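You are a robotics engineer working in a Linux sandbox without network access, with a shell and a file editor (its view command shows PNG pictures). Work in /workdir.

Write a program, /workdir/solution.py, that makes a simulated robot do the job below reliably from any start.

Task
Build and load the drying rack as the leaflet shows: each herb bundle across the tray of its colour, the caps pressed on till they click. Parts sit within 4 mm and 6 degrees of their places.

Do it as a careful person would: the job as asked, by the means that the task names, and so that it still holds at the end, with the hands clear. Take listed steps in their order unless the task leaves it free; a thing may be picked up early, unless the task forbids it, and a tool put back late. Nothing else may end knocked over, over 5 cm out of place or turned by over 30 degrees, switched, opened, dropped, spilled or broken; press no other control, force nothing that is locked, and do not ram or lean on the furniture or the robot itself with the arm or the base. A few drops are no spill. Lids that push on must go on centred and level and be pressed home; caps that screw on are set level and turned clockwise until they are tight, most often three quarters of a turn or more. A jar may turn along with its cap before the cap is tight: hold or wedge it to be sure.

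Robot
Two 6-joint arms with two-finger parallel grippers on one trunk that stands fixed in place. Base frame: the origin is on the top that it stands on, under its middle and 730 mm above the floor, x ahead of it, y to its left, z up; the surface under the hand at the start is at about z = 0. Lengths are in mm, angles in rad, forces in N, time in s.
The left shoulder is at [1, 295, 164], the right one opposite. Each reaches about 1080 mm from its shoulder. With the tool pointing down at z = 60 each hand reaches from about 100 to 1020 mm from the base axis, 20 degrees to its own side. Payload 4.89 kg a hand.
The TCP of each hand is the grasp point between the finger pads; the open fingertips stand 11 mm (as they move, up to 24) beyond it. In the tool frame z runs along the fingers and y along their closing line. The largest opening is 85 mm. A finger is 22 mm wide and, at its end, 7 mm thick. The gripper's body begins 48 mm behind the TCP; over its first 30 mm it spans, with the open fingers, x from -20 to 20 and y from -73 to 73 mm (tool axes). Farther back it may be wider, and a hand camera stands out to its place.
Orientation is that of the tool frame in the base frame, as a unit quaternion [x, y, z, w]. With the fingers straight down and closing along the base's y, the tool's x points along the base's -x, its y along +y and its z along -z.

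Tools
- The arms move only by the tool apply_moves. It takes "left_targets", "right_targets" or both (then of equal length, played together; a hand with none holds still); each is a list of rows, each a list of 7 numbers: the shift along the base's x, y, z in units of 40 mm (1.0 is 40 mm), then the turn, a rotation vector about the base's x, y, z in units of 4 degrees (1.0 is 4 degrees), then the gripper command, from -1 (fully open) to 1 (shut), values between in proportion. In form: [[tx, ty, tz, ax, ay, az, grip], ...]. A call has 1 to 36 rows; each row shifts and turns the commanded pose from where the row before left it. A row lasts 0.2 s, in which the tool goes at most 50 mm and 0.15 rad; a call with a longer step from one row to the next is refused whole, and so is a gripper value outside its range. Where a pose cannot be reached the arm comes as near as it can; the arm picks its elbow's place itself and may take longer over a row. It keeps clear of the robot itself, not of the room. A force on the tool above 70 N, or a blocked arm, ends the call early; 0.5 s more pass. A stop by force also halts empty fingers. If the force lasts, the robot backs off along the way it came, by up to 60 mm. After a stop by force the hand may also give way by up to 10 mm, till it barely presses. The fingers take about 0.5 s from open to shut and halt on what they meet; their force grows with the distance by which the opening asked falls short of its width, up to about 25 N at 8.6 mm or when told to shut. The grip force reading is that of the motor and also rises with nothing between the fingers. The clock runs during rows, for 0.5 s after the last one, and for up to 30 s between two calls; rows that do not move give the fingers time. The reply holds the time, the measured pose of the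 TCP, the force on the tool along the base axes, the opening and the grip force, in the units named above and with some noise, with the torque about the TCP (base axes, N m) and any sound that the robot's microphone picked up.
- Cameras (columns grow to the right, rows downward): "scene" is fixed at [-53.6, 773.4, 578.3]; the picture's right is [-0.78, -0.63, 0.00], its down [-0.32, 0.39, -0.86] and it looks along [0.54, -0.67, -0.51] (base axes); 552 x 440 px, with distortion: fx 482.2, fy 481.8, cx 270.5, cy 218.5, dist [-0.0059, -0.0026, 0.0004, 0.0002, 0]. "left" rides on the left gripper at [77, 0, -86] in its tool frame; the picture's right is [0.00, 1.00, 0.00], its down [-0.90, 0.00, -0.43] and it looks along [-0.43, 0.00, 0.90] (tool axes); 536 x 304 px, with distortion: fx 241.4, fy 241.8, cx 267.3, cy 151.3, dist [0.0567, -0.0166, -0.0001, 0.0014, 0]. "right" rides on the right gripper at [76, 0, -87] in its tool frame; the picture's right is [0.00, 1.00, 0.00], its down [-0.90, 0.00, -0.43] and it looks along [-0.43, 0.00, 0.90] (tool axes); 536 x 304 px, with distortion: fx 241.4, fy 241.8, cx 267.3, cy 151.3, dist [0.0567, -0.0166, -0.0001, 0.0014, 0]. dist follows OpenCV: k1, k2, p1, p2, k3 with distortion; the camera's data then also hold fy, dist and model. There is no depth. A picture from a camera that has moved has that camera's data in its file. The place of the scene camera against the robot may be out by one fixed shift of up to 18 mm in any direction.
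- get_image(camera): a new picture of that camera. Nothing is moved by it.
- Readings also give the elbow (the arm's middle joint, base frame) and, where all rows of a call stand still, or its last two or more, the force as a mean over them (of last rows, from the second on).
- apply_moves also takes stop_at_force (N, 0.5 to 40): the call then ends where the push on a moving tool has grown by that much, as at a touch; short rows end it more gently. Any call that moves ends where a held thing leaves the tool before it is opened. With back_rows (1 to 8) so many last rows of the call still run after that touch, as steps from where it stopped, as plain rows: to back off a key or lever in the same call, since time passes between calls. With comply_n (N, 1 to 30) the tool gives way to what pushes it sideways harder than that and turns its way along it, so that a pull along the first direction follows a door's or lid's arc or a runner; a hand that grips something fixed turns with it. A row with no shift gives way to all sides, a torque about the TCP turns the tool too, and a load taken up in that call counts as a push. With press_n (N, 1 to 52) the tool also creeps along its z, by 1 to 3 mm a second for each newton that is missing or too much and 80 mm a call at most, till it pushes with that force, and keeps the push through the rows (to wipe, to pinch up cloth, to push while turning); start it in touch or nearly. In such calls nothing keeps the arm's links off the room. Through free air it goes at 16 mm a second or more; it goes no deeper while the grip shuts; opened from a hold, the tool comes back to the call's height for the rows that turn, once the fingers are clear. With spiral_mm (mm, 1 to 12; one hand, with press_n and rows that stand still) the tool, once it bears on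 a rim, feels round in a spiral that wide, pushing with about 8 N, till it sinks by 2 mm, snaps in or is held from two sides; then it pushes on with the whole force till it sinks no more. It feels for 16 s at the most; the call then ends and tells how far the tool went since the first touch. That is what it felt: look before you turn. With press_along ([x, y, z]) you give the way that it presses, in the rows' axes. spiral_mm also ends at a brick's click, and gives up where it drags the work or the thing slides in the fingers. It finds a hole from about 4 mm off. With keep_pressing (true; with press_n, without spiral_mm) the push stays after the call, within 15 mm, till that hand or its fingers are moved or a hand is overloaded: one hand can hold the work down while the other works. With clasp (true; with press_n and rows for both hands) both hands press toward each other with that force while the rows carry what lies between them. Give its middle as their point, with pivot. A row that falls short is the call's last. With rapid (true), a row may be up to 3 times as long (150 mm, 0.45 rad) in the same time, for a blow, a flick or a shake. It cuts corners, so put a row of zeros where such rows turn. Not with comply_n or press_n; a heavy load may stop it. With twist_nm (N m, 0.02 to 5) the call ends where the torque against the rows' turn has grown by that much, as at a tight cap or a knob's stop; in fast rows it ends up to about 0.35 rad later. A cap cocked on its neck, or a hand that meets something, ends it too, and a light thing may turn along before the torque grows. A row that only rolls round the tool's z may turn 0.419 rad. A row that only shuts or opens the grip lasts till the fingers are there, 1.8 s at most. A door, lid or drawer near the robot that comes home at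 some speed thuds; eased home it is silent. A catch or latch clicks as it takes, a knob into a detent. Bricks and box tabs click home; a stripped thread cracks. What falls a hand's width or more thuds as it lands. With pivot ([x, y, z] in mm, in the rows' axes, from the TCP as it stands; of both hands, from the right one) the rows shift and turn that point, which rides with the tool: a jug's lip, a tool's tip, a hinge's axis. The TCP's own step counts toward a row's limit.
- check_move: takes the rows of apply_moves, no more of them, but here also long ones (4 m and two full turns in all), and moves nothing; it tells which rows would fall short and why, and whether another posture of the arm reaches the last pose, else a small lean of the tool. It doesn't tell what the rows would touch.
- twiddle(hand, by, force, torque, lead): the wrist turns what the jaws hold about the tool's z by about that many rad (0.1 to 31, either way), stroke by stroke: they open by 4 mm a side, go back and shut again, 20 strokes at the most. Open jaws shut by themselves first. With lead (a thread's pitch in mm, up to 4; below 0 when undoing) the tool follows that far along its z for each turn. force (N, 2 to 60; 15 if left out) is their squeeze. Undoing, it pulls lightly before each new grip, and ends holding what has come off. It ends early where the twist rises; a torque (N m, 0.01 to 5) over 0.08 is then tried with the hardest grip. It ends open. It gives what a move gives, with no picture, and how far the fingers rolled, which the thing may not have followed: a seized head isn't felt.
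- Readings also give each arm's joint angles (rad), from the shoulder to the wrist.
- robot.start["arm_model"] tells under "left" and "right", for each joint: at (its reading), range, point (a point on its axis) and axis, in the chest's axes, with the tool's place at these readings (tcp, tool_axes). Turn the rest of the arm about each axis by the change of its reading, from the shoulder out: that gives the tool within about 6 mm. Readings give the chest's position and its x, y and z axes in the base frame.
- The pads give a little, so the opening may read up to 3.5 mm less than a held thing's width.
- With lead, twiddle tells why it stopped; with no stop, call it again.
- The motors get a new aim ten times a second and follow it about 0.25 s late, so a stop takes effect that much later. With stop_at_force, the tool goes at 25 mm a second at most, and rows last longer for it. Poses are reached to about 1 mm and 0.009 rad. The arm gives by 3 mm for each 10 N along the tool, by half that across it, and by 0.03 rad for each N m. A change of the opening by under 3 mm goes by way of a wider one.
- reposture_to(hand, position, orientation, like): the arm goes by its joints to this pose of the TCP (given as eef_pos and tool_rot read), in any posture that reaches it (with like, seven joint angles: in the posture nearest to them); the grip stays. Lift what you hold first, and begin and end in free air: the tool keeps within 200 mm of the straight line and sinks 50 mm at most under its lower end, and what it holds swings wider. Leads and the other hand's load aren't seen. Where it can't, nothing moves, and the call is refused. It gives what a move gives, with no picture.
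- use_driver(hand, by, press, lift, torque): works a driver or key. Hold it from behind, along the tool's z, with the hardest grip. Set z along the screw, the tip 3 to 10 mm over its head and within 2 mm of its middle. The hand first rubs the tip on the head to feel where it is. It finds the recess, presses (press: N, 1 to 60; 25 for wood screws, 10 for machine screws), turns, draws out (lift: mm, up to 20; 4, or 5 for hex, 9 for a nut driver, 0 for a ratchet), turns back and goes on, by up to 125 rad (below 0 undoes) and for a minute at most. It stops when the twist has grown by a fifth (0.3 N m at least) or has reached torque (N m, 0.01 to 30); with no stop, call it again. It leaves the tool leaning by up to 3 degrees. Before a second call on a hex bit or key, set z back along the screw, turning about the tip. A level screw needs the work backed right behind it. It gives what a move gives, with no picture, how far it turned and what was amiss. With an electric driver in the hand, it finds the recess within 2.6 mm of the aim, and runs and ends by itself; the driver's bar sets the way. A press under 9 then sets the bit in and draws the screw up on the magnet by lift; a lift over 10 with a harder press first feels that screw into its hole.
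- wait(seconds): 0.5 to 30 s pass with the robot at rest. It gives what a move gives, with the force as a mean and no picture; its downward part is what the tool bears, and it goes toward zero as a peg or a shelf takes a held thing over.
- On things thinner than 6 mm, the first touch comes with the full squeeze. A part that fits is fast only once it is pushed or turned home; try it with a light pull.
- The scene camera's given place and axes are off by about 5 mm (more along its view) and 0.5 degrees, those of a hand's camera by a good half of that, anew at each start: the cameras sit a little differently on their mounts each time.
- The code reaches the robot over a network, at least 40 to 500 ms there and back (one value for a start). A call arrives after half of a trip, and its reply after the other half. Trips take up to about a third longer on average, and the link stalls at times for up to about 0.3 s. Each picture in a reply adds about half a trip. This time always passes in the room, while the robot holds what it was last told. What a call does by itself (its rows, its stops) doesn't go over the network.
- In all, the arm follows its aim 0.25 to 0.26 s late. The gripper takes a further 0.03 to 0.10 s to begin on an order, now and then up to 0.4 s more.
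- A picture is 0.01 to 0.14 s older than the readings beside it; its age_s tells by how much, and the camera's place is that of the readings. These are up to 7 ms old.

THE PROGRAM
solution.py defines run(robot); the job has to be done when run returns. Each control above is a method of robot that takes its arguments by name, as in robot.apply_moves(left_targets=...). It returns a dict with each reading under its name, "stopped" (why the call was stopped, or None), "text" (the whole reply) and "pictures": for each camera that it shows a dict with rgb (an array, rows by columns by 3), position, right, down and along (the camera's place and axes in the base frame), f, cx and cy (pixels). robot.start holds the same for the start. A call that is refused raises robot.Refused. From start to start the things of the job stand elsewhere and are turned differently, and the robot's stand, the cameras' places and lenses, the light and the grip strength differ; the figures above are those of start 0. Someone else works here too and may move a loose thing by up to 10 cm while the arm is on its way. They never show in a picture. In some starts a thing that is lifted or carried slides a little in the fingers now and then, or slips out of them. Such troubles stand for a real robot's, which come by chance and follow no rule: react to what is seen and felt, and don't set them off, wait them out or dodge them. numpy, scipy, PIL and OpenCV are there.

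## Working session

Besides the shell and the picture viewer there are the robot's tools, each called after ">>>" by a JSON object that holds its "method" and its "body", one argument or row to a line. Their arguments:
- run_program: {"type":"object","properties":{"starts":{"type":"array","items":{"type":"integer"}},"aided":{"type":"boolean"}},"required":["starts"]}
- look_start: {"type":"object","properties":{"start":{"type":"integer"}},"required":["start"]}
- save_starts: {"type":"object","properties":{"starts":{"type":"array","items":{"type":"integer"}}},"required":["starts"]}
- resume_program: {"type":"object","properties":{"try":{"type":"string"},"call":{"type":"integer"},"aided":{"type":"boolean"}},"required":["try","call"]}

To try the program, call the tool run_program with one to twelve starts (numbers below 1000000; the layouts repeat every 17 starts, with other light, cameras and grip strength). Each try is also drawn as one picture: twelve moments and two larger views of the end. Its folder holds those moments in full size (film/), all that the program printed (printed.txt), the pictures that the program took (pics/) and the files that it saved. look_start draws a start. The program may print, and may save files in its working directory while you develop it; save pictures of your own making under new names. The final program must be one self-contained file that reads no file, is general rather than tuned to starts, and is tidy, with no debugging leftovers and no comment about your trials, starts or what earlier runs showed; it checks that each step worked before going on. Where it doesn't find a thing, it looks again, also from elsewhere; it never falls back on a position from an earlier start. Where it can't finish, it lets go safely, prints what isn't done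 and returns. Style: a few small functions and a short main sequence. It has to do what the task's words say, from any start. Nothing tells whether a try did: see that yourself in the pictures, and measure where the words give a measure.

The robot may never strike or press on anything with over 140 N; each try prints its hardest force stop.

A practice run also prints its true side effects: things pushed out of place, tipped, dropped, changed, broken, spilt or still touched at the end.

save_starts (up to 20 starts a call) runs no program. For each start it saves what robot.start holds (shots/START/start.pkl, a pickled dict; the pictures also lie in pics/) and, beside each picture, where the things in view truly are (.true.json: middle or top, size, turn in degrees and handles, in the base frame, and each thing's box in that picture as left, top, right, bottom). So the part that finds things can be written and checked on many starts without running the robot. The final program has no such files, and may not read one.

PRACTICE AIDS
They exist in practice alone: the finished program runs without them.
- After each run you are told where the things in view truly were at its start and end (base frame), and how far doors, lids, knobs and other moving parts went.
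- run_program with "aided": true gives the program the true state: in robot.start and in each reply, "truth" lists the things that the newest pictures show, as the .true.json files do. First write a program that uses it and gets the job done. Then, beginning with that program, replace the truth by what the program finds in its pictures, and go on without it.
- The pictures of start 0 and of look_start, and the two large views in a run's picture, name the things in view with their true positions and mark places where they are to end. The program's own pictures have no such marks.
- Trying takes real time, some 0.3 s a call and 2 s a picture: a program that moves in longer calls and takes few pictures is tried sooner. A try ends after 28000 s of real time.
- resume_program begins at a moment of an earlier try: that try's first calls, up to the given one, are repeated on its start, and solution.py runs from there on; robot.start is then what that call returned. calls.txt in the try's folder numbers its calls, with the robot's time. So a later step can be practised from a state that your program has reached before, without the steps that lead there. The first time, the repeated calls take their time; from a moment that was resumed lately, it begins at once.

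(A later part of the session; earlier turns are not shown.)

```bash
cd /workdir/dev; cat p6_scene.py
```

```text
# ---------------------------------------------------------------- the scene

class Scene:
    """The arms, and what is known of the things on the table."""

    def __init__(self, robot):
        self.robot, self.arms, self.mirages = robot, [Arm(robot, "right"), Arm(robot, "left")], []
        self.corner, self.leaflet, self.foot = Thing(CORNER), Thing(LEAFLET), Thing(FOOT)
        self.things = [Thing(CAMERA_POLE, np.eye(4)), self.corner, self.leaflet,
                       *map(Thing, [*TRAYS.values(), *BUNDLES.values()]), self.foot,
                       *map(Thing, [RAIL, RAIL, HOLDER, CAP, CAP, CAP, CAP])]

    def the(self, kind):
        """A part of this kind that is still to be built in."""
        for thing in self.besides():
            if thing.kind is kind and not thing.built:
                return thing
        raise Failed(f"the {kind.name} was not found")

    def besides(self, *things):
        return [thing for thing in self.things if thing.pose is not None and thing not in things]

    def built(self):
        return [thing for thing in self.things if thing.built]

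    def lost(self):
        return [thing for thing in self.things if thing.pose is None]

    def on_table(self):
        """The loose parts that lie about, and do not stand in the holder or sit in the rack."""
        return [thing for thing in self.besides(self.foot, *self.built(), *(arm.load for arm in self.arms))
                if thing.kind.loose and (thing.pose[2, 3] < 40 and len(thing.kind.marks) or not thing.upright)]

    def other(self, arm):
        return self.arms[self.arms.index(arm) - 1]

    def table(self):
        x, y = self.corner.pose[:2, 3]
        return (40, x - 8), (y + 8, y + 1192)

    # Getting about and taking pictures

    def travel(self, arm, goal, pace=45):
        space = Space(arm, arm.opening, self.besides(arm.load), self.other(arm), arm.load, arm.grasp)
        for route in islice(space.routes(arm.aim, goal, 2000), 25):
            outline = route[::-(len(route) // 36 + 1)][::-1]
            if "fall short" not in self.robot.check_move(**arm.rows(outline))["text"]:
                return arm.move([pose for a, b in zip([arm.aim, *route], route) for pose in line(a, b, pace, pace / 4)])
        raise Failed(f"the {arm.side} arm has no free way")

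    def park(self, arm):
        if apart(arm.pose, home(arm.sign))[0] > 15:
            self.travel(arm, home(arm.sign))

    def go(self, arm, goal, pace=45):
        self.park(self.other(arm))
        self.travel(arm, goal, pace)

    def ease_up(self, arm):
        """Raises a hand a little if there is room, and no further than to a touch."""
        space, above = Space(arm, arm.opening, self.besides(arm.load), None, arm.load, arm.grasp), raised(arm.aim, 30)
        if space.room(above) > min(space.room(arm.aim) - 3, 0):
            arm.touch(above, 8)

    def picture(self, arm):
        data = self.robot.get_image(camera=arm.side)["pictures"][arm.side]
        return Picture(data, arm, np.vstack([each.balls() for each in self.arms]))

    def view(self, arm, pose):
        arm.grip(85)
        self.go(arm, pose)
        return self.picture(arm)

    def overview(self, arms, swing=0):
        """Pictures from above of each arm's half of the table."""
        stations = ((500, 400, 0), (380, 430, -80), (420, 200, -80), (280, 120, -150))
        return [picture for arm in arms for x, y, yaw in stations
                for picture in self.look_at((x, y * arm.sign, 0), (yaw + swing) * arm.sign, 450, (0,), [arm])]

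    def look_at(self, point, yaw, distance, slants, arms=None, steps=((0, 0),)):
        """Pictures of a point from about that direction, by the first arm that has room; none if there is no room."""
        for arm in arms or self.arms[::-1 if point[1] > 0 else 1]:
            space = Space(arm, 85, self.besides())
            for slant, more, swing in product(slants, (0, 70), (0, -30, 30)):
                poses = [viewpoint(point, distance + more, yaw + swing, slant, step) for step in steps]
                if all(space.room(pose) > 20 for pose in poses):
                    return [self.view(arm, pose) for pose in poses]
        return []

    def look_round(self, point, distance, slants):
        return [picture for yaw in (0, 90, 180, 270) for picture in self.look_at(point, yaw, distance, slants)]

    # Finding things

    def confirm(self, thing, pictures, expected):
        """Refines a thing's pose, and tells whether its edges and colours show it there."""
        kind, others, edges = thing.kind, self.besides(thing), .3
        if kind in BUNDLES.values():
            trays = [other for other in others if other.kind in TRAYS.values()]
            others = [other for other in others if other not in trays]
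            balance(thing, Evidence(pictures, others))
            if thing.pose[2, 3] < 8:
                in_tray = any(tray.distance([thing.middle * (1, 1, .2)]) < 0 for tray in trays)
                thing.pose = frame(*thing.middle[:2], BUNDLE_SEAT[2, 3] * in_tray, heading(thing.pose))
        else:
            edges = fit(thing, pictures, others, reach=12 if expected else 5)
        if not len(kind.marks):
            return edges > .35
        (colours,), (seen,) = Evidence(pictures, others).score(kind, thing.pose[None])
        if expected:
            return colours + edges > .55
        return min(colours, seen - .1) > .4 and (kind is not CAP or edges > .55)

    def find(self, thing, pictures):
        """Checks a thing's place, or searches the table for it if that is unknown; tells whether it was found."""
        known, rejected = thing.pose, []
        if known is not None and self.confirm(thing, pictures, True):
            return True
        while known is None and len(rejected) < 4 and len(thing.kind.marks) and pictures:
            evidence = Evidence(pictures, self.besides(thing) + self.mirages + rejected)
            thing.pose = evidence.search(thing.kind, *self.table())
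            if self.confirm(thing, pictures, False):
                return True
            rejected.append(copy(thing))
        thing.pose = known
        return False

    def strange_points(self, centre, size):
        """Points round a place that stand above the table and belong to no known thing, and the pictures of them."""
        steps = ((0, 0), (50, 0), (0, 60), (-50, 0), (0, -60))
        target = np.minimum(centre, (np.inf, np.inf, max(size / 3, centre[2] - 150)))
        groups = [self.look_at(target, yaw, 300 + size / 2, (25, 10), steps=steps) for yaw in (0, 120, 240)]
        points = np.vstack([np.empty((0, 3))] + [surface_points(pictures) for pictures in groups if pictures])
        points = np.unique((points[norm((points - centre)[:, :2], axis=1) < 170 + size / 2] / 3).round() * 3, axis=0)
        return RANDOM.permutation(points[Solids(self.besides()).distance(points) > 7])[:300], sum(groups, [])

    def find_fallen(self, thing):
        """Finds a part however it lies near where it was last seen: roughly by its bulk, then by its edges."""
        kind, others = thing.kind, self.besides(thing)
        points, pictures = self.strange_points(thing.last_seen, kind.size)
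        if len(points) < 15:
            return False
        turn = 450 / kind.size
        lean = 0 if kind is CAP or kind in BUNDLES.values() else turn
        freedoms = np.array([(3, 3, 0, turn, 0, 0), (3, 3, 3, turn, lean, lean)])
        poses, shares, freedoms = map(np.array, zip(*((pose, share, freedom) for rest in kind.rests for freedom in freedoms
                                                      for pose, share in lay_into(kind, points, rest, freedom))))
        colours = np.minimum(Evidence(pictures, others).score(kind, poses)[0], .2 if kind is CAP else 1)
        merits = shares / shares.max() + colours + .1 * (freedoms[:, 2] == 0)
        thing.pose = poses[merits.argmax()]
        pictures = self.look_round(thing.middle, 150 + kind.size / 2, (40, 25, 10)) or pictures
        if kind not in BUNDLES.values():
            trials = [(Thing(kind, pose), merit, freedom) for pose, merit, freedom in zip(poses, merits, freedoms)
                      if merit > merits.max() - .35]
            ratings = [fit(trial, pictures, others, freedom) + .5 * merit for trial, merit, freedom in trials]
            thing.pose = trials[np.argmax(ratings)][0].pose
        if kind is CAP:
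            thing.pose = max(thing.pose, thing.pose @ frame(z=18, pitch=180), key=lambda pose: hollowness(pose, pictures))
        if self.confirm(thing, pictures, True):
            thing.doubts = 0
        else:
            thing.pose = None
        return thing.pose is not None

    def find_again(self, thing, pictures):
        """Searches for a part that was seen before, in some pictures and from all sides of its last place."""
        if (thing.doubts > 1 or not len(thing.kind.marks)) and self.find_fallen(thing):
            return
        if self.find(thing, pictures) or self.find(thing, self.look_round(thing.last_seen, 330, (25, 10))):
            if thing.doubts > 1:
                upright = thing.pose
                thing.lose()
                if not self.find_fallen(thing):
                    thing.pose = upright
            thing.doubts = 0

    def find_lost(self, pictures):
        """Searches for all things whose place is unknown, with more pictures from elsewhere if need be."""
        for swing in (0, 40, -20, 80):
            if swing and self.lost():
                pictures = self.overview(self.arms, swing)
                self.mirages = self.mirages[:0 if swing == 80 else None]
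            for thing in self.lost():
                if thing.last_seen is not None:
                    self.find_again(thing, pictures)
                elif self.find(thing, pictures) and thing.kind is HOLDER:
                    self.things += [Thing(kind, thing.pose @ place) for kind, place in STORED]

    def find_furniture(self, pictures):
        x, y, _ = lattice((650, 850), (-850, -450), 0, 6).T
        self.corner.pose = Evidence(pictures, self.besides()).climb(CORNER, frame(x, y), (4, 2, 1), turn=.1)
        x, y, _ = apply(self.corner.pose, lattice((-330, -150), (250, 950), 0, 8)).T
        guesses, evidence = frame(x, y, 0, RANDOM.uniform(-10, 10, len(x))), Evidence(pictures, self.besides(self.leaflet))
        self.leaflet.pose = evidence.climb(LEAFLET, guesses, (12, 7, 4, 2, 1), turn=.3)

    def find_front(self, pictures):
        """Turns the foot's pose so that the face with the label is its front."""
        def brownness(pose):
            def faces(picture):
                _, y, z = apply(inv(pose), [picture.pose[:3, 3]])[0]
                return -58 - y > .3 * z

            label = apply(pose, lattice((-28, 28), -58, (14, 18), 4))
            votes, seen = Evidence(pictures, self.besides(self.foot)).at(label, COLOURS.index("brown"), faces)
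            return np.where(seen, votes, .6).mean()

        self.foot.pose = min((self.foot.pose @ frame(yaw=yaw) for yaw in (0, 180)), key=brownness)

    def survey(self):
        """Finds everything from above, then looks closely all round the foot, which also tunes the cameras."""
        for arm in self.arms:
            arm.lift(380 - arm.pose[2, 3])
        taken = {arm: self.overview([arm]) for arm in self.arms}
        for arm in self.arms:
            arm.mount = calibrate(taken[arm])
        self.find_furniture(sum(taken.values(), []))
        self.find_lost(sum(taken.values(), []))
        for kind in FOOT, HOLDER:
            self.the(kind)
        for arm in self.arms[::-1]:
            for face in self.foot.pose @ frame(0, 0, 16, (0, 90, 180, 270)) @ frame(-50):
                taken[arm] += self.look_at(face[:3, 3], heading(face), 230, (35, 20, 5), [arm])
            arm.mount = calibrate(taken[arm])
        fit(self.foot, sum(taken.values(), []), self.besides(self.foot))
        self.find_front(sum(taken.values(), []))

    def survey_again(self):
        """Checks where the rack and the loose parts are, and finds those that are elsewhere now."""
        for thing in self.besides(self.foot, *self.built()):
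            if thing.doubts > 1:
                thing.lose()
        pictures = self.overview(self.arms)
        for thing in self.lost():
            if thing.doubts > 1:
                self.find_fallen(thing)
        self.find_rack(pictures)
        for thing in self.on_table():
            _, (seen,) = Evidence(pictures, self.besides(thing)).score(thing.kind, thing.pose[None])
            if thing.upright and seen > .6 and not self.find(thing, pictures):
                thing.lose()
        self.find_lost(pictures)

    def move_rack(self, pose):
        shift = pose @ inv(self.foot.pose)
        for thing in {self.foot, *self.built()}:
            thing.pose = shift @ thing.pose

    def measure_rack(self, pictures):
        """Moves all that is built to where pictures show it, and tells whether they do."""
        parts = [(inv(self.foot.pose) @ thing.pose, thing.kind) for thing in dict.fromkeys([self.foot, *self.built()])
                 if thing.kind not in BUNDLES.values()]
        shape = Kind("rack", [block.moved(place) for place, kind in parts for block in kind.blocks],
                     lines=[moved_edges(edges, place) for place, kind in parts for edges in kind.lines])
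        rack = Thing(shape, self.foot.pose)
        seen = fit(rack, pictures, self.besides(self.foot, *self.built()), (2, 2, 0, 2, 0, 0)) > .33
        if seen:
            self.move_rack(rack.pose)
        return seen

    def find_rack(self, pictures):
        """Follows the rack if it has been shifted as a whole."""
        if not self.measure_rack(pictures):
            before = self.foot.pose
            found = Evidence(pictures, self.besides(self.foot, *self.built())).search(FOOT, *self.table())
            self.move_rack(min(found, found @ frame(yaw=180), key=lambda pose: apart(pose, before)[1]))
            if not self.measure_rack(pictures):
                self.move_rack(before)
```

```bash
cd /workdir/dev; cat p3_vision.py
```

```text
# ---------------------------------------------------------------- seeing

BALL = unit(np.array([corner for corner in product((-1., 0, 1), repeat=3) if any(corner)]))


class Picture:
    """A picture of a hand camera, with each pixel's share in the colours of the palette."""

    def __init__(self, data, arm, robot_balls):
        self.arm, self.rgb, self.tool, self.roots = arm, data["rgb"], arm.pose, np.sqrt(np.float32(data["rgb"]))
        self.given = rigid(data["position"], Rotation.from_matrix(np.c_[data["right"], data["down"], data["along"]]))
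        self.focus = np.array([data["f"], data.get("fy", data["f"])])
        self.centre, self.dist = np.array([data["cx"], data["cy"]]), np.array(data.get("dist", [0] * 5), float)
        self.robot = np.full(self.rgb.shape[:2], -np.inf, np.float32)
        for ball in robot_balls[norm(robot_balls[:, :3] - self.given[:3, 3], axis=1) > 45]:
            self.paint(self.robot, ball[:3] + BALL * ball[3] * 1.1, np.inf)
        self.robot[:, [0, -1]] = self.robot[[0, -1]] = np.inf
        tones = np.clip(self.relative_tones(), np.float32((-3.5, -1.4, -1.1)), np.float32((.5, 1.6, 1.4)))
        likeness = np.dstack([np.exp(-.5 * (((tones - mean) / spread) ** 2).sum(2)) / np.prod(spread) ** .5
                              for mean, spread in np.float32(list(PALETTE.values()))])
        self.shares = likeness / (likeness.sum(2, keepdims=True) + 1e-4)
        for colour, included in (("brown", "hole"), ("pale", "white")):
            self.shares[..., COLOURS.index(colour)] += self.shares[..., COLOURS.index(included)]

    @property
    def pose(self):
        return self.given @ self.arm.mount

    def relative_tones(self):
        """Brightness, redness and blueness against the table nearby, whose light varies across the picture."""
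        red, green, blue = cv2.split(np.log(self.rgb.astype(np.float32) + 4))
        tones = np.dstack([green, red - green + .5 * (blue - green), blue - green])
        small, free = cv2.blur(tones, (4, 4))[2::4, 2::4], self.robot[2::4, 2::4] < 0
        wood = free & (abs(small[..., 1] + .04) < .1) & (small[..., 2] < -.35)
        table = usual = np.median(small[wood] if wood.any() else small[free], 0)
        for blur in (40, 20, 12, 9, 8, 8):
            weight = np.dstack([np.exp(-.5 * (((small - table) / np.float32((.22, .05, .11))) ** 2).sum(2)) * free] * 3)
            table = ((cv2.GaussianBlur(weight * small, (0, 0), blur) + .02 * table)
                     / (cv2.GaussianBlur(weight, (0, 0), blur) + .02))
            table = usual + np.clip(table - usual, np.float32((-.7, -.05, -.35)), np.float32((.4, .05, .12)))
        tones -= cv2.resize(table, tones.shape[1::-1])
        tones[..., 1] -= .5 * np.minimum(tones[..., 2] + .5, 0)
        return tones

    def project(self, points):
        """Pixels of points; those behind the camera land far outside the picture."""
        x, y, z = np.moveaxis((points - self.pose[:3, 3]) @ self.pose[:3, :3], -1, 0)
        x, y = x / np.maximum(z, 1), y / np.maximum(z, 1)
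        k1, k2, p1, p2, k3 = self.dist
        r = np.minimum(x * x + y * y, 2)
        scale = 1 + r * (k1 + r * (k2 + r * k3)) + 2 * np.clip(p1 * y + p2 * x, -.01, .01)
        return np.stack([x * scale + p2 * r, y * scale + p1 * r], -1) * self.focus + self.centre

    def rays(self, pixels):
        """Directions of pixels in the camera's own frame."""
        plain = np.float64((pixels - self.centre) / self.focus)
        flat = cv2.undistortPoints(plain[:, None], np.eye(3), self.dist)[:, 0]
        return unit(np.c_[flat, np.ones(len(flat))])

    def index(self, pixels):
        height, width = self.robot.shape
        return np.clip(pixels[..., 1] + .5, 0, height - 1).astype(int), np.clip(pixels[..., 0] + .5, 0, width - 1).astype(int)

    def change_across(self, grid, tint):
        """How fast the colour changes along bunches of lines; given a tint, only where that begins or ends."""
        def change(image):
            profiles = np.mean([cv2.remap(image, lines, None, cv2.INTER_CUBIC) for lines in grid], 0)
            return norm(np.atleast_3d(profiles[:, 6:] - profiles[:, :-6]), axis=2)

        if not tint:
            return change(self.roots)
        mask = cv2.morphologyEx(self.shares[..., tint].sum(2), cv2.MORPH_CLOSE, np.ones((5, 5)))
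        return change(self.roots) * change(cv2.GaussianBlur(mask, (0, 0), 1.5)) * 3

    def paint(self, canvas, points, value):
        ahead = points[(points - self.pose[:3, 3]) @ self.pose[:3, 2] > 8]
        if len(ahead) > 2:
            cv2.fillConvexPoly(canvas, cv2.convexHull(self.project(ahead).round().astype(np.int32)), float(value))

    def cover(self, things):
        """For each pixel, the top of the highest known thing that it shows."""
        canvas = np.full_like(self.robot, -np.inf)
        shapes = [apply(thing.pose, block.points) for thing in things if thing.kind is not CORNER for block in thing.kind.blocks]
        for points in sorted(shapes, key=lambda points: points[:, 2].max()):
            self.paint(canvas, points, points[:, 2].max())
        return np.maximum(canvas, self.robot)


def calibrate(pictures):
    """How a camera really sits on its mount, from spots that several of its pictures share."""
    sift, matcher = cv2.SIFT_create(contrastThreshold=.012), cv2.BFMatcher()
    spots = []
    for picture in pictures:
        keys, codes = sift.detectAndCompute(cv2.cvtColor(picture.rgb, cv2.COLOR_RGB2GRAY), np.uint8(picture.robot < 0))
        pixels = np.array([key.pt for key in keys]) - .25
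        spots.append((picture.given, picture.rays(pixels), codes, picture.shares[picture.index(pixels)][:, 0] > .5))
    pairs = [(a[0], b[0], a[1][best.queryIdx], b[1][best.trainIdx], a[3][best.queryIdx])
             for a, b in combinations(spots, 2) if apart(a[0], b[0])[0] > 50
             for best, second in matcher.knnMatch(a[2], b[2], 2) if best.distance < .75 * second.distance]
    pose_a, pose_b, ray_a, ray_b, on_table = map(np.array, zip(*pairs))

    def misses(values):
        """By how many pixels the two rays of each pair miss each other, and the table."""
        a, b = pose_a @ frame(*values), pose_b @ frame(*values)
        u, v = np.einsum("nij,nj->ni", a[:, :3, :3], ray_a), np.einsum("nij,nj->ni", b[:, :3, :3], ray_b)
        base, normal = (b - a)[:, :3, 3], np.cross(u, v)
        sine = norm(normal, axis=1)
        reach = (np.cross(base, v) * normal).sum(1) / sine ** 2
        scale = pictures[0].focus[0] / np.clip(reach, 100, 600)
        return np.r_[(normal * base).sum(1) / sine * scale, (a[:, 2, 3] + reach * u[:, 2]) * sine * scale]

    values = np.zeros(6)
    for limit, scale in ((9, 1.5), (2.5, .5), (1.2, .3)):
        close = (abs(misses(values)) < limit).reshape(2, -1)
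        used = np.r_[close[0], close.all(0) & on_table]
        values = least_squares(lambda v: np.r_[misses(v)[used], v / (12, 12, 12, 1, 1, 1)], values,
                               loss="cauchy", f_scale=scale).x
    return frame(*values)


class Evidence:
    """What some pictures show of the colours at points that other things do not hide."""

    def __init__(self, pictures, others):
        self.views = [(picture, picture.cover(others)) for picture in pictures]
        self.others = others

    def at(self, points, colours, shown=lambda picture: True):
        votes = seen = 0
        for picture, cover in self.views:
            rows, columns = picture.index(picture.project(points))
            free = (cover[rows, columns] < points[..., 2] - 1) & shown(picture)
            votes, seen = votes + free * picture.shares[rows, columns, colours], seen + free
        return votes / np.maximum(seen, 1), seen > 0

    def score(self, kind, poses):
        """1 for a full match and 0 for none; and the share of the part that is in view."""
        def shown(picture):
            eyes = apply(inv(poses), [picture.pose[:3, 3]])[:, 0]
            cells, which = np.unique((eyes / 50).round() * 50, axis=0, return_inverse=True)
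            return np.array([kind.marks_shown(tuple(eye)) for eye in cells])[which]

        if not len(kind.marks):
            return np.ones((2, len(poses)))
        votes, seen = self.at(apply(poses, kind.marks[:, :3]), kind.marks[:, 3].astype(int), shown)
        on, off = np.maximum(kind.marks[:, 4], 0), np.maximum(-kind.marks[:, 4], 0)
        return votes @ on / np.maximum(seen @ on, .7) - (votes @ off + .02) / (seen @ off + .04), seen @ on

    def climb(self, kind, poses, spreads, turn=.7):
        """The best matches near some poses, best first."""
        for spread in spreads:
            best = poses[np.argsort(-self.score(kind, poses)[0])[:25]]
            x, y, yaw = RANDOM.normal(0, spread, (3, 500))
            poses = np.vstack([best, best[RANDOM.integers(len(best), size=500)] @ frame(x, y, 0, turn * yaw)])
        return poses[np.argsort(-self.score(kind, poses)[0])[0]]

    def search(self, kind, xs, ys):
        """The best match for a part on the table within a region."""
        own = kind.marks[(kind.marks[:, 3] == kind.marks[0, 3]) & (kind.marks[:, 4] > 0)]
        points = lattice(xs, ys, own[:, 2].mean(), 4)
        seeds = points[self.at(points, int(own[0, 3]))[0] > .5]
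        for other in self.others:
            seeds = seeds[other.distance(seeds) > 5]
        if not len(seeds):
            return frame(*points[0, :2])
        x, y, _ = RANDOM.choice(seeds, 6000).T
        u, v = RANDOM.choice(own, 6000).T[:2]
        poses = frame(x, y, 0, RANDOM.uniform(-180, 180, 6000)) @ frame(-u, -v)
        turn = min(.7, 70 / np.ptp(kind.marks[:, :2]))
        best = self.climb(kind, poses, (12, 7, 4, 2), turn)
        return self.climb(kind, best @ frame(yaw=(0, 90, 180, 270)), (2, 1), turn)


def balance(bundle, evidence):
    """Centres a bundle, whose outline is ragged, on the patch of its colours: along it by the two ends."""
    x, y = np.meshgrid(np.arange(-57., 58), np.arange(-24., 25))
    for _ in range(6):
        points = apply(bundle.pose, np.dstack([x, y, 0 * x + 14]))
        votes, seen = zip(*(evidence.at(points, colour) for colour in bundle.kind.tint))
        share = np.where(seen[0], sum(votes), (abs(x) < 50) & (abs(y) < 16))
        mask = np.pad(np.uint8(cv2.GaussianBlur(share, (0, 0), 1.2) > .5), 9)
        mask = cv2.morphologyEx(mask, cv2.MORPH_CLOSE, np.ones((7, 9)))[9:-9, 9:-9]
        patch = cv2.moments(cv2.morphologyEx(mask, cv2.MORPH_OPEN, np.ones((7, 7))))
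        filled = np.minimum(share[12:-12].mean(0) / .3, 1)
        if patch["m00"]:
            turn = np.degrees(np.arctan2(2 * patch["mu11"], patch["mu20"] - patch["mu02"])) / 2
            bundle.pose = bundle.pose @ frame((filled[-14:] - filled[:14]).sum() / 2, patch["m01"] / patch["m00"] - 24, 0, turn)


def edge_points(thing, picture, solids):
    """Short pieces of a thing's outline that a picture should show: middles and directions."""
    start, end, one, other = thing.kind.edges.swapaxes(0, 1)
    eye = apply(inv(thing.pose), [picture.pose[:3, 3]]) - start
    outline = (eye * one).sum(1) * (eye * other).sum(1) < 0
    counts = np.ceil(norm(end - start, axis=1) / 12).astype(int) * outline
    steps = np.repeat((end - start) / np.maximum(counts, 1)[:, None], counts, 0)
    middles = np.repeat(start, counts, 0) + steps * (np.hstack([np.arange(n) for n in counts]) + .5)[:, None]
    shown = ~solids.hide(picture.pose[:3, 3], apply(thing.pose, middles))
    return middles[shown], steps[shown]


class Outline:
    """How sharply the colour changes across each piece of a thing's outline, within some pixels of it."""

    def __init__(self, thing, pictures, solids, reach):
        self.offsets, self.pieces, changes, lengths = np.arange(-reach - .25, reach + .3, .25), [], [], []
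        across = np.arange(-reach - 1, reach + 1.1, .25)[:, None]
        for picture in pictures:
            middles, steps = edge_points(thing, picture, solids)
            along = picture.project(apply(thing.pose, middles + steps * np.linspace(-.4, .4, 7)[:, None, None]))
            normals = unit((along[-1] - along[0]) @ [[0, 1], [-1, 0]] + 1e-9)
            grid = np.float32(along[:, :, None] + normals[:, None] * across)
            free = (picture.robot[picture.index(grid)] < 0).all(0)
            free = free[:, 6:] & free[:, :-6]
            used = free.mean(1) > (.5 if reach > 4 else .99)
            if used.any():
                changes.append(picture.change_across(grid[:, used], thing.kind.tint) * free[used])
                lengths.append(norm(steps[used], axis=1))
                self.pieces.append((picture, middles[used], normals[used], along[3, used]))
        change = np.vstack(changes or [self.offsets[None][:0]])
        self.peaks = change * ((change > np.roll(change, 1, 1)) & (change >= np.roll(change, -1, 1)))
        self.peaks[:, [0, -1]] = 0
        self.weights = np.sqrt(np.hstack([[], *lengths]) / 12)

    def shifts(self, pose):
        """By how many pixels each piece would be shifted at another pose."""
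        return np.hstack([[], *(((picture.project(apply(pose, middles)) - pixels) * normals).sum(1)
                                for picture, middles, normals, pixels in self.pieces)])

    def support(self, shifts):
        """For each row of shifts, the share of the outline that would then lie on an edge."""
        nearness = np.exp(-.5 * np.subtract.outer(self.offsets, self.offsets) ** 2)
        strength = np.minimum(np.tanh(self.peaks / 3) @ nearness, 1)
        columns = np.clip((shifts - self.offsets[0]) * 4 + .5, 0, len(self.offsets) - 1).astype(int)
        return strength[np.arange(len(strength)), columns] @ self.weights / max(self.weights.sum(), 8)

    def nearest(self):
        """The shift of the likeliest edge at each piece, and how far it can be trusted."""
        strength = self.peaks * np.exp(-(self.offsets / self.offsets[-2]) ** 2)
        return self.offsets[strength.argmax(1)], np.minimum(strength.max(1) / 2, 1) * self.weights


def fit(thing, pictures, others, freedom=(4, 4, 0, 4, 0, 0), pivot=None, reach=12):
    """Moves a thing's outline onto its edges in the pictures; returns the share of edges that agree.

    freedom: how far it may plausibly shift and turn, in the order of frame(), about a pivot or else its middle.
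    """
    start, values = thing.pose, np.zeros(6)
    pivot = frame(*thing.middle) if pivot is None else pivot

    def posed(values):
        return pivot @ frame(*values * freedom) @ inv(pivot) @ start

    for reach in (reach, 3, 2, 1.5):
        outline, base = Outline(thing, pictures, Solids([thing, *others]), reach), values
        slopes = np.array([outline.shifts(posed(base + step)) / .01 for step in np.eye(6) * .01])
        if reach > 4:
            tries = RANDOM.normal(size=(3000, 6)) * RANDOM.uniform(0, 2.5, (3000, 1))
            for spread in (.5, .25, .12, .06):
                tries = tries[np.argsort(.015 * np.log1p((tries ** 2).sum(1)) - outline.support(tries @ slopes))[:60]]
                values, tries = tries[0], np.vstack([tries, np.repeat(tries, 12, 0) + RANDOM.normal(0, spread, (720, 6))])
        else:
            places, weights = outline.nearest()
            for _ in range(4):
                miss = (values - base) @ slopes - places
                weighted = slopes * weights ** 2 / (1 + (3 * miss / reach) ** 2)
                values = values - np.linalg.solve(weighted @ slopes.T + .5 * np.eye(6), weighted @ miss + .5 * values)
        thing.pose = posed(values)
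    return outline.support(outline.shifts(thing.pose))


def surface_points(pictures):
    """Points on what the first picture shows, at the distances where pictures taken beside it agree with it best."""
    def blurred(image, size):
        return cv2.GaussianBlur(image, (0, 0), size)

    def power(image):
        return blurred(cv2.transform(image * image, np.ones((1, 3))), 1.6)

    first, (height, width) = pictures[0], pictures[0].robot.shape
    cells = np.dstack(np.meshgrid(np.arange(3.5, width, 8), np.arange(3.5, height, 8)))
    rays = first.rays(cells.reshape(-1, 2)).reshape(*cells.shape[:2], 3)
    details = [(blurred(each.roots, .6) - blurred(each.roots, 2)) * (each.robot[..., None] < 0) for each in pictures]
    best, reach = np.zeros((2, height, width), np.float32)
    for distance in 1 / np.linspace(1 / 720, 1 / 150, 200):
        places = [np.float32(each.project(apply(first.pose, rays * distance))) for each in pictures]
        views = [cv2.remap(detail, cv2.resize(pixels, (width, height)), None, cv2.INTER_LINEAR)
                 for detail, pixels in zip(details, places)]
        match = power(sum(views)) / len(views) / (sum(map(power, views)) + .03)
        reach[match > best] = distance
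        best = np.maximum(best, match)
    points = apply(first.pose, cv2.resize(rays, (width, height)) * reach[..., None])
    return points[cv2.erode(np.uint8((best > .7) & (points[..., 2] > 5)), np.ones((3, 3))) > 0]


def lay_into(kind, points, rest, freedom):
    """Poses near a rest that put a part's surface on many of some points, each with the share of those."""
    middle = apply(rest, [kind.middle])[0]

    def posed(values):
        return frame(*values.T) @ frame(*-middle) @ rest

    def score(values, slack):
        misses = kind.solids.distance(np.vstack(apply(inv(posed(values)), points)))
        return np.exp(-(misses / slack) ** 2).reshape(len(values), -1).mean(1)

    values = RANDOM.normal(size=(1500, 6)) * (0, 0, 0, 180, 25, 25) * (freedom > 0)
    values[:, :3] = RANDOM.choice(points, 1500) - apply(posed(values), RANDOM.choice(kind.hull, (1500, 1)))[:, 0]
    if not freedom[2]:
        values[:, 2] = middle[2]
    values = values[np.argsort(-score(values, kind.size / 15 + 3))[:12]]
    for spread in np.geomspace(kind.size / 12, .7, 14):
        tries = np.vstack([[values], values + RANDOM.normal(0, spread / 3, (24, 12, 6)) * freedom])
        scores = score(np.vstack(tries), spread + 2.5).reshape(25, 12)
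        values = tries[scores.argmax(0), np.arange(12)]
    return zip(posed(values), scores.max(0))


def hollowness(pose, pictures):
    """How much darker than its rim the middle of a cap's underside looks, if the cap has that pose."""
    def brightness(picture, radius):
        return picture.roots[picture.index(picture.project(apply(pose, circle(radius, 0))))].mean()

    facing = [picture for picture in pictures if unit(apply(inv(pose), [picture.pose[:3, 3]]))[0, 2] < -.35]
    return np.mean([1 - brightness(picture, 2) / brightness(picture, 6.5) for picture in facing] or .25)
```

```bash
cd /workdir/dev; cat hook.py hook2.py replan.py mkres.sh offplan.py ends.py
```

```text
# ======== development hook
import pickle, time, traceback
np.set_printoptions(precision=1, suppress=True, linewidth=200)
LOG = open('log.txt', 'w')
STATE = {'truth': None, 'calls': 0, 'n': 0, 'clock': 0}
def log(*a):
    print(f"[{STATE['calls']} {STATE['clock']:.0f}s]", *a, file=LOG, flush=True)
def vals(pose):
    return np.r_[pose[:3, 3], Rotation.from_matrix(pose[:3, :3]).as_euler('ZYX', degrees=True)].round(1)
class Spy:
    def __init__(s, robot): s.robot, s.start, s.Refused = robot, robot.start, robot.Refused
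    def __getattr__(s, name):
        def call(**kw):
            r = getattr(s.robot, name)(**kw); STATE['calls'] += 1; STATE['clock'] = r.get('clock', STATE['clock'])
            if r.get('truth'): STATE['truth'] = r['truth']
            STATE['reply'] = r
            extra = [l for l in r['text'].split('\n') if not l.startswith(('left_', 'right_', 'clock', 'chest', 'left joints', 'right joints', 'head pan'))]
            if name == 'apply_moves' and (extra or r['stopped']): (lambda t: t and log('   reply:', t[:300]))(' | '.join(l for l in extra if 'by as much as was asked' not in l and 'so far' not in l))
            if name == 'check_move' and 'fall short' in r['text']: log('   check:', r['text'][:130])
            return r
        return call
def truth_of(thing):
    names = {'foot': 'rack foot', 'cap': 'dowel cap', 'sign': 'drying sign'}
    n = names.get(thing.kind.name, thing.kind.name.replace(' tray', ' drying tray'))
    mid = apply(thing.pose, [thing.kind.extent.mean(1) * (1, 'tray' not in n, 1)])[0]
    c = [u for u in STATE['truth'] or [] if u['name'] == n]
    if not c: return ''
    u = min(c, key=lambda u: norm(mid - u['centre']))
    per = 360 if 'tray' in n else 180
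    return f"err {mid - u['centre']} yaw {(heading(thing.pose) - u['yaw'] + per / 2) % per - per / 2:.1f} tilt {np.degrees(np.arccos(min(thing.pose[2, 2], 1))):.0f}/{u['tilt']}"
def overlay(p, things, f=2, others=()):
    im = cv2.resize(p.rgb[..., ::-1], None, fx=f, fy=f, interpolation=cv2.INTER_CUBIC); S = Solids([*things, *others])
    for t in things:
        if t.kind is CORNER: continue
        m, s = edge_points(t, p, S)
        for a, b in zip(p.project(apply(t.pose, m - s * .2)), p.project(apply(t.pose, m + s * .2))):
            if abs(a).max() < 1000 and abs(b).max() < 1000:
                cv2.line(im, tuple((((a + .5) * f - .5) * 16).astype(int)), tuple((((b + .5) * f - .5) * 16).astype(int)), (255, 255, 0), 1, cv2.LINE_AA, 4)
    return im
def dump(name, scene, p, things=None):
    STATE['n'] += 1; name = f"d{STATE['n']:03d}_{name}"
    cv2.imwrite(name + '.jpg', overlay(p, things or scene.besides(), others=scene.besides()), [1, 88])
    pickle.dump(dict(rgb=p.rgb, given=p.given, focus=p.focus, centre=p.centre, dist=p.dist, robot=p.robot > 0, tool=p.tool, mount=p.arm.mount, side=p.arm.side,
        things=[(t.kind.name, t.pose, t.built) for t in scene.things], truth=STATE['truth']), open(name + '.pkl', 'wb'))
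    return name
def save_state(scene, name):
    import base64, zlib
    d = dict(things=[(t.kind.name, t.pose, t.built, t.last_seen, t.doubts) for t in scene.things], mounts=[a.mount for a in scene.arms], openings=[a.opening for a in scene.arms], aims=[a.aim for a in scene.arms],
             loads=[(scene.things.index(a.load), a.grasp) if a.load else None for a in scene.arms], calls=STATE['calls'])
    open(f"state_{name}.txt", 'w').write(repr(base64.b64encode(zlib.compress(pickle.dumps(d)))))
    log('STATE', name)
def load_state(scene, text):
    import base64, zlib
    d = pickle.loads(zlib.decompress(base64.b64decode(text)))
    kinds = {k.name: k for k in [CAMERA_POLE, CORNER, LEAFLET, FOOT, RAIL, HOLDER, CAP, LADDER, SIGN, *TRAYS.values(), *BUNDLES.values()]}
    scene.things = [Thing(kinds[n], *r) for n, *r in d['things']]
    scene.corner, scene.leaflet = scene.things[1:3]; scene.foot = next(t for t in scene.things if t.kind is FOOT)
    for a, m, o, aim, l in zip(scene.arms, d['mounts'], d['openings'], d['aims'], d['loads']):
        a.mount, a.opening, a.aim = m, o, aim
        if l: a.load, a.grasp = scene.things[l[0]], l[1]
    STATE['calls'] = d['calls']
SC = {}
def wrap(owner, name, after=None, before=None):
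    get = (lambda: globals()[name]) if owner is None else (lambda: getattr(owner, name))
    inner = get()
    def outer(*a, **k):
        pre = before(*a, **k) if before else None
        r = inner(*a, **k)
        if after:
            try: after(r, pre, *a, **k)
            except Exception: log('HOOKERR', traceback.format_exc()[-300:])
        return r
    if owner is None: globals()[name] = outer
    else: setattr(owner, name, outer)
def _find(r, pre, scene, thing, pictures):
    sc = ''
    if thing.pose is not None and len(thing.kind.marks): sc = np.round(Evidence(pictures, scene.besides(thing)).score(thing.kind, thing.pose[None]), 2).ravel().tolist()
    if len(pictures) == 1 or pre is None or not r:
        log('  find', thing.kind.name, len(pictures), 'OK' if r else 'NO', sc, round(STATE.get('agree', 0), 2), '' if thing.pose is None else f'{vals(thing.pose)[:4]} {truth_of(thing)}', dump('find', scene, pictures[0]) if len(pictures) == 1 else '')
wrap(Scene, 'find', _find, lambda scene, thing, pictures: thing.pose)
wrap(None, 'fit', lambda r, *a, **k: STATE.update(agree=r))
wrap(Scene, 'measure_rack', lambda r, pre, scene, p: log('  rack', round(STATE['agree'], 2), vals(inv(pre) @ scene.foot.pose)[[0, 1, 3]], truth_of(scene.foot), '' if p[0].arm.load else dump('rack', scene, p[0])), lambda scene, p: scene.foot.pose)
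wrap(None, 'measure_load', lambda r, pre, scene, arm, p: log('  load', round(STATE['agree'], 2), vals(inv(pre) @ arm.load.pose), truth_of(arm.load), 'w', arm.width, dump('load', scene, p)), lambda scene, arm, p: arm.load.pose)
wrap(None, 'close_on', lambda r, pre, arm, t, hold: log('  grasp', t.kind.name, arm.side, vals(hold.pose), 'w', arm.width))
def _fallen(r, pre, scene, t):
    log('  FALLEN', t.kind.name, r, '' if t.pose is None else f"{vals(t.pose)} {truth_of(t)} agree {STATE['agree']:.2f}", [(u['name'], u['centre'], u['tilt']) for u in STATE['truth'] or [] if u['tilt'] > 4 and 'leaflet' not in u['name']])
    for p in STATE.pop('round', []): dump('fallen', scene, p)
wrap(Scene, 'find_fallen', _fallen)
wrap(Scene, 'look_round', lambda r, *a: STATE.update(round=r))
wrap(None, 'press_home', lambda r, pre, scene, arm, part: log('  pressed', part.kind.name, arm.sounds))
def _touch(r, pre, arm, pose, force):
    if arm.load: log('  touch', force, r, vals(inv(SC['s'].foot.pose) @ arm.load.pose) if SC['s'].foot.pose is not None else '', arm.force, arm.width)
    elif r: log('  touch0', force, r, (arm.pose - pose)[:3, 3], arm.force, arm.width)
wrap(Arm, 'touch', _touch)
wrap(Scene, '__init__', lambda r, pre, scene, robot: SC.update(s=scene))
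def _survey(r, pre, scene):
    log('survey', [vals(a.mount) for a in scene.arms], vals(scene.foot.pose), truth_of(scene.foot))
wrap(Scene, 'survey', _survey)
def _step(scene, step, *a):
    name = '_'.join([step.__name__] + [x if isinstance(x, str) else x.name.replace(' ', '') for x in a if not isinstance(x, np.ndarray)])
    save_state(scene, f"{STATE['calls']}_{name}")
wrap(None, 'persist', None, _step)
_print = print
def print(*a, **k):
    if 'file' not in k: log('PRINT', *a)
    _print(*a, **k)
_run = run
def run(robot):
    t0 = time.time()
    try: _run(Spy(robot))
    except Exception: log(traceback.format_exc()); _print('CRASH')
    log('real time', time.time() - t0)
"""load a saved state offline with a fake robot"""
import sys,base64,zlib
sys.argv=sys.argv[:1]; __name__='x'
exec(open('/workdir/dev/offplan.py').read())
def state(f):
    sc=make(0); d=pickle.loads(zlib.decompress(base64.b64decode(eval(open(f).read()))))
    sc.things=[Thing(kinds[n],*r) for n,*r in d['things']]; sc.corner,sc.leaflet=sc.things[1:3]; sc.foot=next(t for t in sc.things if t.kind is FOOT)
    for a,m,o,aim in zip(sc.arms,d['mounts'],d['openings'],d['aims']): a.mount,a.opening,a.aim,a.pose,a.width=m,o,aim,aim,o
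    class Rb:
        Refused=KeyboardInterrupt
        def check_move(s,**k): return {'text':''}
    sc.robot=Rb(); return sc
def vals(pose): return np.r_[pose[:3,3],Rotation.from_matrix(pose[:3,:3]).as_euler('ZYX',degrees=True)].round(0)
#!/bin/bash
# usage: mkres.sh statefile expfile
cd /workdir/dev; (echo "SAVED = $(cat $1)"; cat $2) > /tmp/res.py
cat >> /tmp/res.py <<'PY'
def _run(robot):
    scene = Scene(robot); load_state(scene, SAVED); experiment(scene)
PY
./build.sh hook.py hook2.py /tmp/res.py
import sys,os; os.chdir('/tmp'); sys.path.insert(0,'/workdir/dev')
exec(open('/workdir/solution.py').read().split('# ======== development hook')[0])
import pickle,time
from lay import truth
np.set_printoptions(precision=0,suppress=True)
kinds={k.name:k for k in [CAMERA_POLE,CORNER,LEAFLET,FOOT,RAIL,HOLDER,CAP,LADDER,SIGN,*TRAYS.values(),*BUNDLES.values()]}
def make(k):
    class R: start=pickle.load(open(f'/workdir/shots/{k}/start.pkl','rb'))
    sc=Scene(R); th=[Thing(kinds[n],p) for n,p in pickle.load(open(f'/tmp/det{k}.pkl','rb'))]
    caps=[t for t in th if t.kind is CAP]; th=[t for t in th if t.kind is not CAP]
    caps=caps[:4]
    sc.things=th+caps; sc.corner=sc.the(CORNER); sc.leaflet=sc.the(LEAFLET); sc.foot=sc.the(FOOT)
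    if abs((heading(sc.foot.pose)-truth(k)[0]['yaw']+180)%360-180)>90: sc.foot.pose=sc.foot.pose@frame(yaw=180)
    for a in sc.arms: a.pose=a.aim=home(a.sign); a.width=85
    return sc
OUT=[]
def follow(self,poses,**o):
    self.pose=self.aim=poses[-1]; self.width=self.hold.width if self.load or self.opening==0 else self.opening; self.sounds=['snap']
    if self.load: self.load.pose=self.pose@self.grasp
    ROWS[0]+=len(poses)*.2+.7
    return {'stopped':'stop_at_force' in o and self.load is not None and self.load.kind in DEPTHS}
Arm.follow=follow; WID=[0]; ROWS=[0]
Scene.picture=lambda s,a:None; Scene.find=lambda s,t,p:True; Scene.measure_rack=lambda s,p:1; Scene.survey_again=lambda s:None
measure_load=lambda *a:1; press_home=lambda *a:1; fit=lambda *a:1; Arm.read0=Arm.read
_grasp=grasp
def grasp(sc,t,plan):
    WID[0]=plan.hold.width; OUT.append(t.kind.name[:3]+plan.arm.side[0].upper()+f'{min(Space(plan.arm,plan.hold.opening,sc.besides(t)).room_along(w@plan.hold.pose) for w in (from_above(t.pose),plan.way)):.0f}'+('' if t.kind is not FOOT else f'{(plan.way[-1]-t.pose)[:2,3]}>{heading(plan.way[-1]):.0f}')); _grasp(sc,t,plan)
_shift=shift
def shift(*a): _shift(*a); OUT[-1]+='*'
_travel=Scene.travel
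def travel(s,arm,goal,*a):
    t0=time.time(); r0=ROWS[0]; _travel(s,arm,goal,*a)
    if ROWS[0]-r0>30 or time.time()-t0>4: OUT.append(f'(route {ROWS[0]-r0:.0f} {time.time()-t0:.0f}s)')
Scene.travel=travel
Scene.survey=lambda s:None
_S=Scene; _print=print
def print(*a): OUT.append('<'+' '.join(a)+'>')
_close=close_on
def close_on(arm,t,h):
    if h in PUSHING_HOLDS: OUT.append('p'+arm.side[0].upper()+str(PUSHING_HOLDS.index(h)))
    _close(arm,t,h)
for k in map(int,sys.argv[1:]) if __name__=='__main__' else []:
    Scene=_S; sc=make(k%17); OUT.clear(); t0=time.time(); ROWS[0]=0; RANDOM=np.random.default_rng(k)
    if k>=17:
        for t in RANDOM.choice(sc.on_table(),3,False):
            sp=[p for p in islice(free_spots(sc,t,t.middle),60) if apart(p,t.pose)[0]<100]
            if sp: t.pose=sp[-1]
    class Rb:
        Refused=KeyboardInterrupt
        def check_move(s,**k): return {'text':''}
    sc.robot=Rb(); Scene=lambda r:sc; Scene.survey=lambda s:None
    try: run(sc.robot)
    except Exception:
        import traceback; OUT.append(traceback.format_exc()[-200:].replace('\n','|'))
    _print(k,f'{time.time()-t0:.0f}s/{ROWS[0]:.0f}s',' '.join(OUT).replace('<The rack is built and loaded.>','OK'),flush=True)
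"""offsets of the parts from their places, from the last truth seen in the dumps of each run"""
import sys,glob,pickle,numpy as np,os
from scipy.spatial.transform import Rotation as R
for run in sys.argv[1:]:
    fs=sorted(glob.glob(run+'/d*.pkl')); last={}
    if not fs: continue
    for f in fs[-14:]:
        T=pickle.load(open(f,'rb'))['truth'] or []
        foot=[u for u in T if u['name']=='rack foot']
        if not foot: continue
        c=np.array(foot[0]['centre']); Rm=R.from_euler('z',foot[0]['yaw'],degrees=True).as_matrix()
        for u in T:
            if 'tray' in u['name'] or 'bundle' in u['name']:
                o=(np.array(u['centre'])-c)@Rm
                if u['centre'][2]>40 and np.hypot(*o[:2])<40: last[u['name']]=(o[0],o[1]+(17 if 'tray' in u['name'] else 6),(u['yaw']-foot[0]['yaw']+90)%180-90)
    print(os.path.basename(run),' '.join(f"{n[:3]}({v[0]:.1f},{v[1]:.1f},{v[2]:.0f})" for n,v in last.items()))
```

```bash
cd /workdir/runs; ls 019_start14 | head -50; grep -n -v "^\[[0-9]* [0-9]*s\]   \(touch\|rack\|load\)" 019_start14/log.txt | tail -60 | cut -c1-220
```

```text
calls.txt
d001_find.jpg
d001_find.pkl
d002_find.jpg
d002_find.pkl
d003_load.jpg
d003_load.pkl
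d004_find.jpg
d004_find.pkl
d005_load.jpg
d005_load.pkl
d006_find.jpg
d006_find.pkl
d007_load.jpg
d007_load.pkl
d008_find.jpg
d008_find.pkl
d009_load.jpg
d009_load.pkl
d010_find.jpg
d010_find.pkl
d011_load.jpg
d011_load.pkl
d012_find.jpg
d012_find.pkl
d013_load.jpg
d013_load.pkl
d014_find.jpg
d014_find.pkl
d015_load.jpg
d015_load.pkl
d016_find.jpg
d016_find.pkl
d017_load.jpg
d017_load.pkl
d018_find.jpg
d018_find.pkl
d019_find.jpg
d019_find.pkl
d020_fallen.jpg
d020_fallen.pkl
d021_fallen.jpg
d021_fallen.pkl
d022_fallen.jpg
d022_fallen.pkl
d023_fallen.jpg
d023_fallen.pkl
d024_rack.jpg
d024_rack.pkl
d025_rack.jpg
11:[30 41s]   find top rail 8 OK [0.92, 1.0] 0.57 [326.7 320.7   0.   93.8] err [-0.3 -0.3  0. ] yaw -0.2 tilt 0/0 
12:[30 41s]   find top rail 8 OK [0.91, 1.0] 0.61 [558.8 333.9   0.  -93.4] err [-0.2 -0.1 -0. ] yaw -0.4 tilt 0/0 
13:[30 41s]   find holder 8 OK [0.77, 0.89] 0.44 [438.2 103.8   0.   -0.4]  
14:[30 41s]   find cap 8 OK [0.93, 1.0] 0.82 [ 503.  -504.4    0.  -157.5] err [  56.  -304.4    0. ] yaw 54.5 tilt 0/0 
15:[30 41s]   find cap 8 OK [0.83, 1.0] 0.82 [ 595.7 -480.     0.     7. ] err [ 148.7 -280.     0. ] yaw 39.0 tilt 0/0 
16:[30 41s]   find cap 8 OK [0.75, 1.0] 0.84 [ 447.6 -201.     0.    71.3] err [ 0.6 -1.  -0. ] yaw -76.7 tilt 0/0 
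17:[30 41s]   find cap 8 OK [0.76, 1.0] 0.66 [437.4  34.3   0.  -27.8] err [ 0.4 -0.7 -0. ] yaw 75.2 tilt 0/0 
18:[58 109s] survey [array([-0. ,  0.3, -3.9,  0.1,  0.2,  0. ]), array([-1.7,  4.6,  4.3,  0.4,  0.2, -0.1])] [406.2 -63.3   0.  173.2   0.    0. ] err [ 0.2 -0.3 -0. ] yaw 0.2 tilt 0/0
19:[58 109s] STATE 58_place_foot
20:[58 109s] STATE 58_clear_round_rack
21:[61 127s]   find cap 1 OK [0.23, 0.42] 0.57 [437.4  34.2   0.  -27.9] err [ 0.4 -0.8 -0. ] yaw 75.1 tilt 0/0 d001_find
22:[66 134s]   grasp cap right [   5.    -8.6   29.9  -60.    25.  -180. ] w 18.3
24:[74 146s] STATE 74_mount_ladderside
25:[79 160s]   find ladder side 1 OK  0.49 [438.   73.1   6.   90. ] err [-0.   0.1 -0.5] yaw 0.0 tilt 0/0 d002_find
26:[84 167s]   grasp ladder side left [  0.    0.  206.5 -90.    0.  180. ] w 10.3
33:[104 192s] STATE 104_mount_ladderside
34:[108 197s]   find ladder side 1 OK  0.43 [437.6 137.5   6.   89.7] err [-0.4  0.5 -0.5] yaw -0.3 tilt 0/0 d004_find
35:[116 207s]   grasp ladder side left [  0.    0.  206.5 -90.    0.  180. ] w 10.3
40:[126 222s] STATE 126_clear_round_rack
41:[126 222s] STATE 126_mount_toprail
42:[131 238s]   find top rail 1 OK [0.91, 1.0] 0.61 [327.  321.3   0.   93.6] err [-0.   0.3  0. ] yaw -0.4 tilt 0/0 d006_find
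43:[137 247s]   grasp top rail left [  0.   0.  26. 180.   0. 180.] w 19.9
48:[150 270s] STATE 150_mount_toprail
49:[154 278s]   find top rail 1 OK [0.94, 1.0] 0.66 [558.3 334.6   0.  -93.4] err [-0.7  0.6 -0. ] yaw -0.4 tilt 0/0 d008_find
50:[160 286s]   grasp top rail left [  0.   0.  26. 180.   0. 180.] w 20.2
55:[173 304s] STATE 173_clear_round_rack
56:[173 304s] STATE 173_mount_cap
57:[179 323s]   find cap 1 OK [0.93, 0.75] 0.7 [ 503.3 -503.3    0.  -157.9] err [ 0.3 -0.3  0. ] yaw 1.1 tilt 0/0 d010_find
58:[186 332s]   grasp cap right [  0.    0.   27.5 -30.    0.  180. ] w 17.7
61:[194 344s]    reply: heard: snap
63:[196 347s] STATE 196_mount_cap
64:[200 355s]   find cap 1 OK [0.92, 0.71] 0.68 [ 596.  -479.5    0.     6.9] err [-0.  -0.5  0. ] yaw 38.9 tilt 0/0 d012_find
65:[205 362s]   grasp cap right [  0.    0.   27.5 180.    0.  180. ] w 18.2
69:[213 375s]    reply: heard: snap
71:[215 378s] STATE 215_mount_cap
72:[219 388s]   find cap 1 OK [0.83, 0.71] 0.75 [ 447.6 -200.6    0.    71.4] err [ 0.6 -0.6  0. ] yaw -76.6 tilt 0/0 d014_find
73:[225 396s]   grasp cap right [  0.    0.   27.5 -90.    0.  180. ] w 17.8
77:[234 408s]    reply: heard: snap
79:[236 410s] STATE 236_mount_cap
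80:[242 425s]   find cap 1 OK [0.77, 0.71] 0.73 [287.6  31.8   0.   -4.4] err [ 0.6 -0.2  0. ] yaw 74.6 tilt 0/0 d016_find
81:[247 432s]   grasp cap left [ -4.9   0.   29.3 180.   12.  180. ] w 18.0
85:[256 443s]    reply: heard: snap
87:[258 446s] STATE 258_load_tray_green
88:[264 460s]   find green tray 1 OK [0.86, 1.0] 0.31 [ 214.8 -275.2    0.     9.2] err [-0.2 -1.2 -0. ] yaw 0.2 tilt 0/0 d018_find
89:[269 467s]   grasp green tray right [ 61.    6.   29.5 -90.    0.  180. ] w 6.2
91:[281 494s]   find mint bundle 1 OK [0.92, 1.0] 0.31 [ 593.1 -360.7    0.   172.5] err [ 1.1 -2.7  0. ] yaw 0.5 tilt 0/0 d019_find
92:[288 503s]   grasp mint bundle right [ -5.9   5.3  34.7  -0.  -15.  167. ] w 28.8
93:[289 504s]    reply: stopped in row 3 (right hand): the held thing left the tool; the commanded pose is now the measured one
94:[289 504s] PRINT Trying again: the mint bundle slipped out of the fingers
95:[380 629s]   FALLEN mint bundle True [ 596.3 -348.1    0.   -12.1    0.     0. ] err [ 0.3 -2.1  0. ] yaw 0.9 tilt 0/0 agree 0.31 []
97:[380 629s] PRINT Trying again: the mint bundle is out of reach
99:[407 669s]   find mint bundle 8 OK [0.97, 1.0] 0.3 [ 596.4 -347.5    0.   -12.7]  
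100:[407 669s] PRINT Trying again: the mint bundle is out of reach
102:[435 711s]   find mint bundle 8 OK [0.95, 1.0] 0.3 [ 596.6 -347.1    0.   -12.6]  
103:[435 711s] PRINT Trying again: the mint bundle is out of reach
105:[463 753s]   find mint bundle 8 OK [0.97, 1.0] 0.29 [ 596.5 -347.2    0.   -12.7]  
106:[463 753s] PRINT Trying again: the mint bundle is out of reach
108:[491 795s]   find mint bundle 8 OK [0.96, 1.0] 0.3 [ 596.6 -346.9    0.   167.3]  
109:[491 795s] PRINT Not finished, because the mint bundle is out of reach. Not in place: green tray, yellow tray, red tray, purple tray, mint bundle, chamomile bundle, rose bundle, lavender bundle, sign.
110:[493 805s] real time 1123.3003952503204
```

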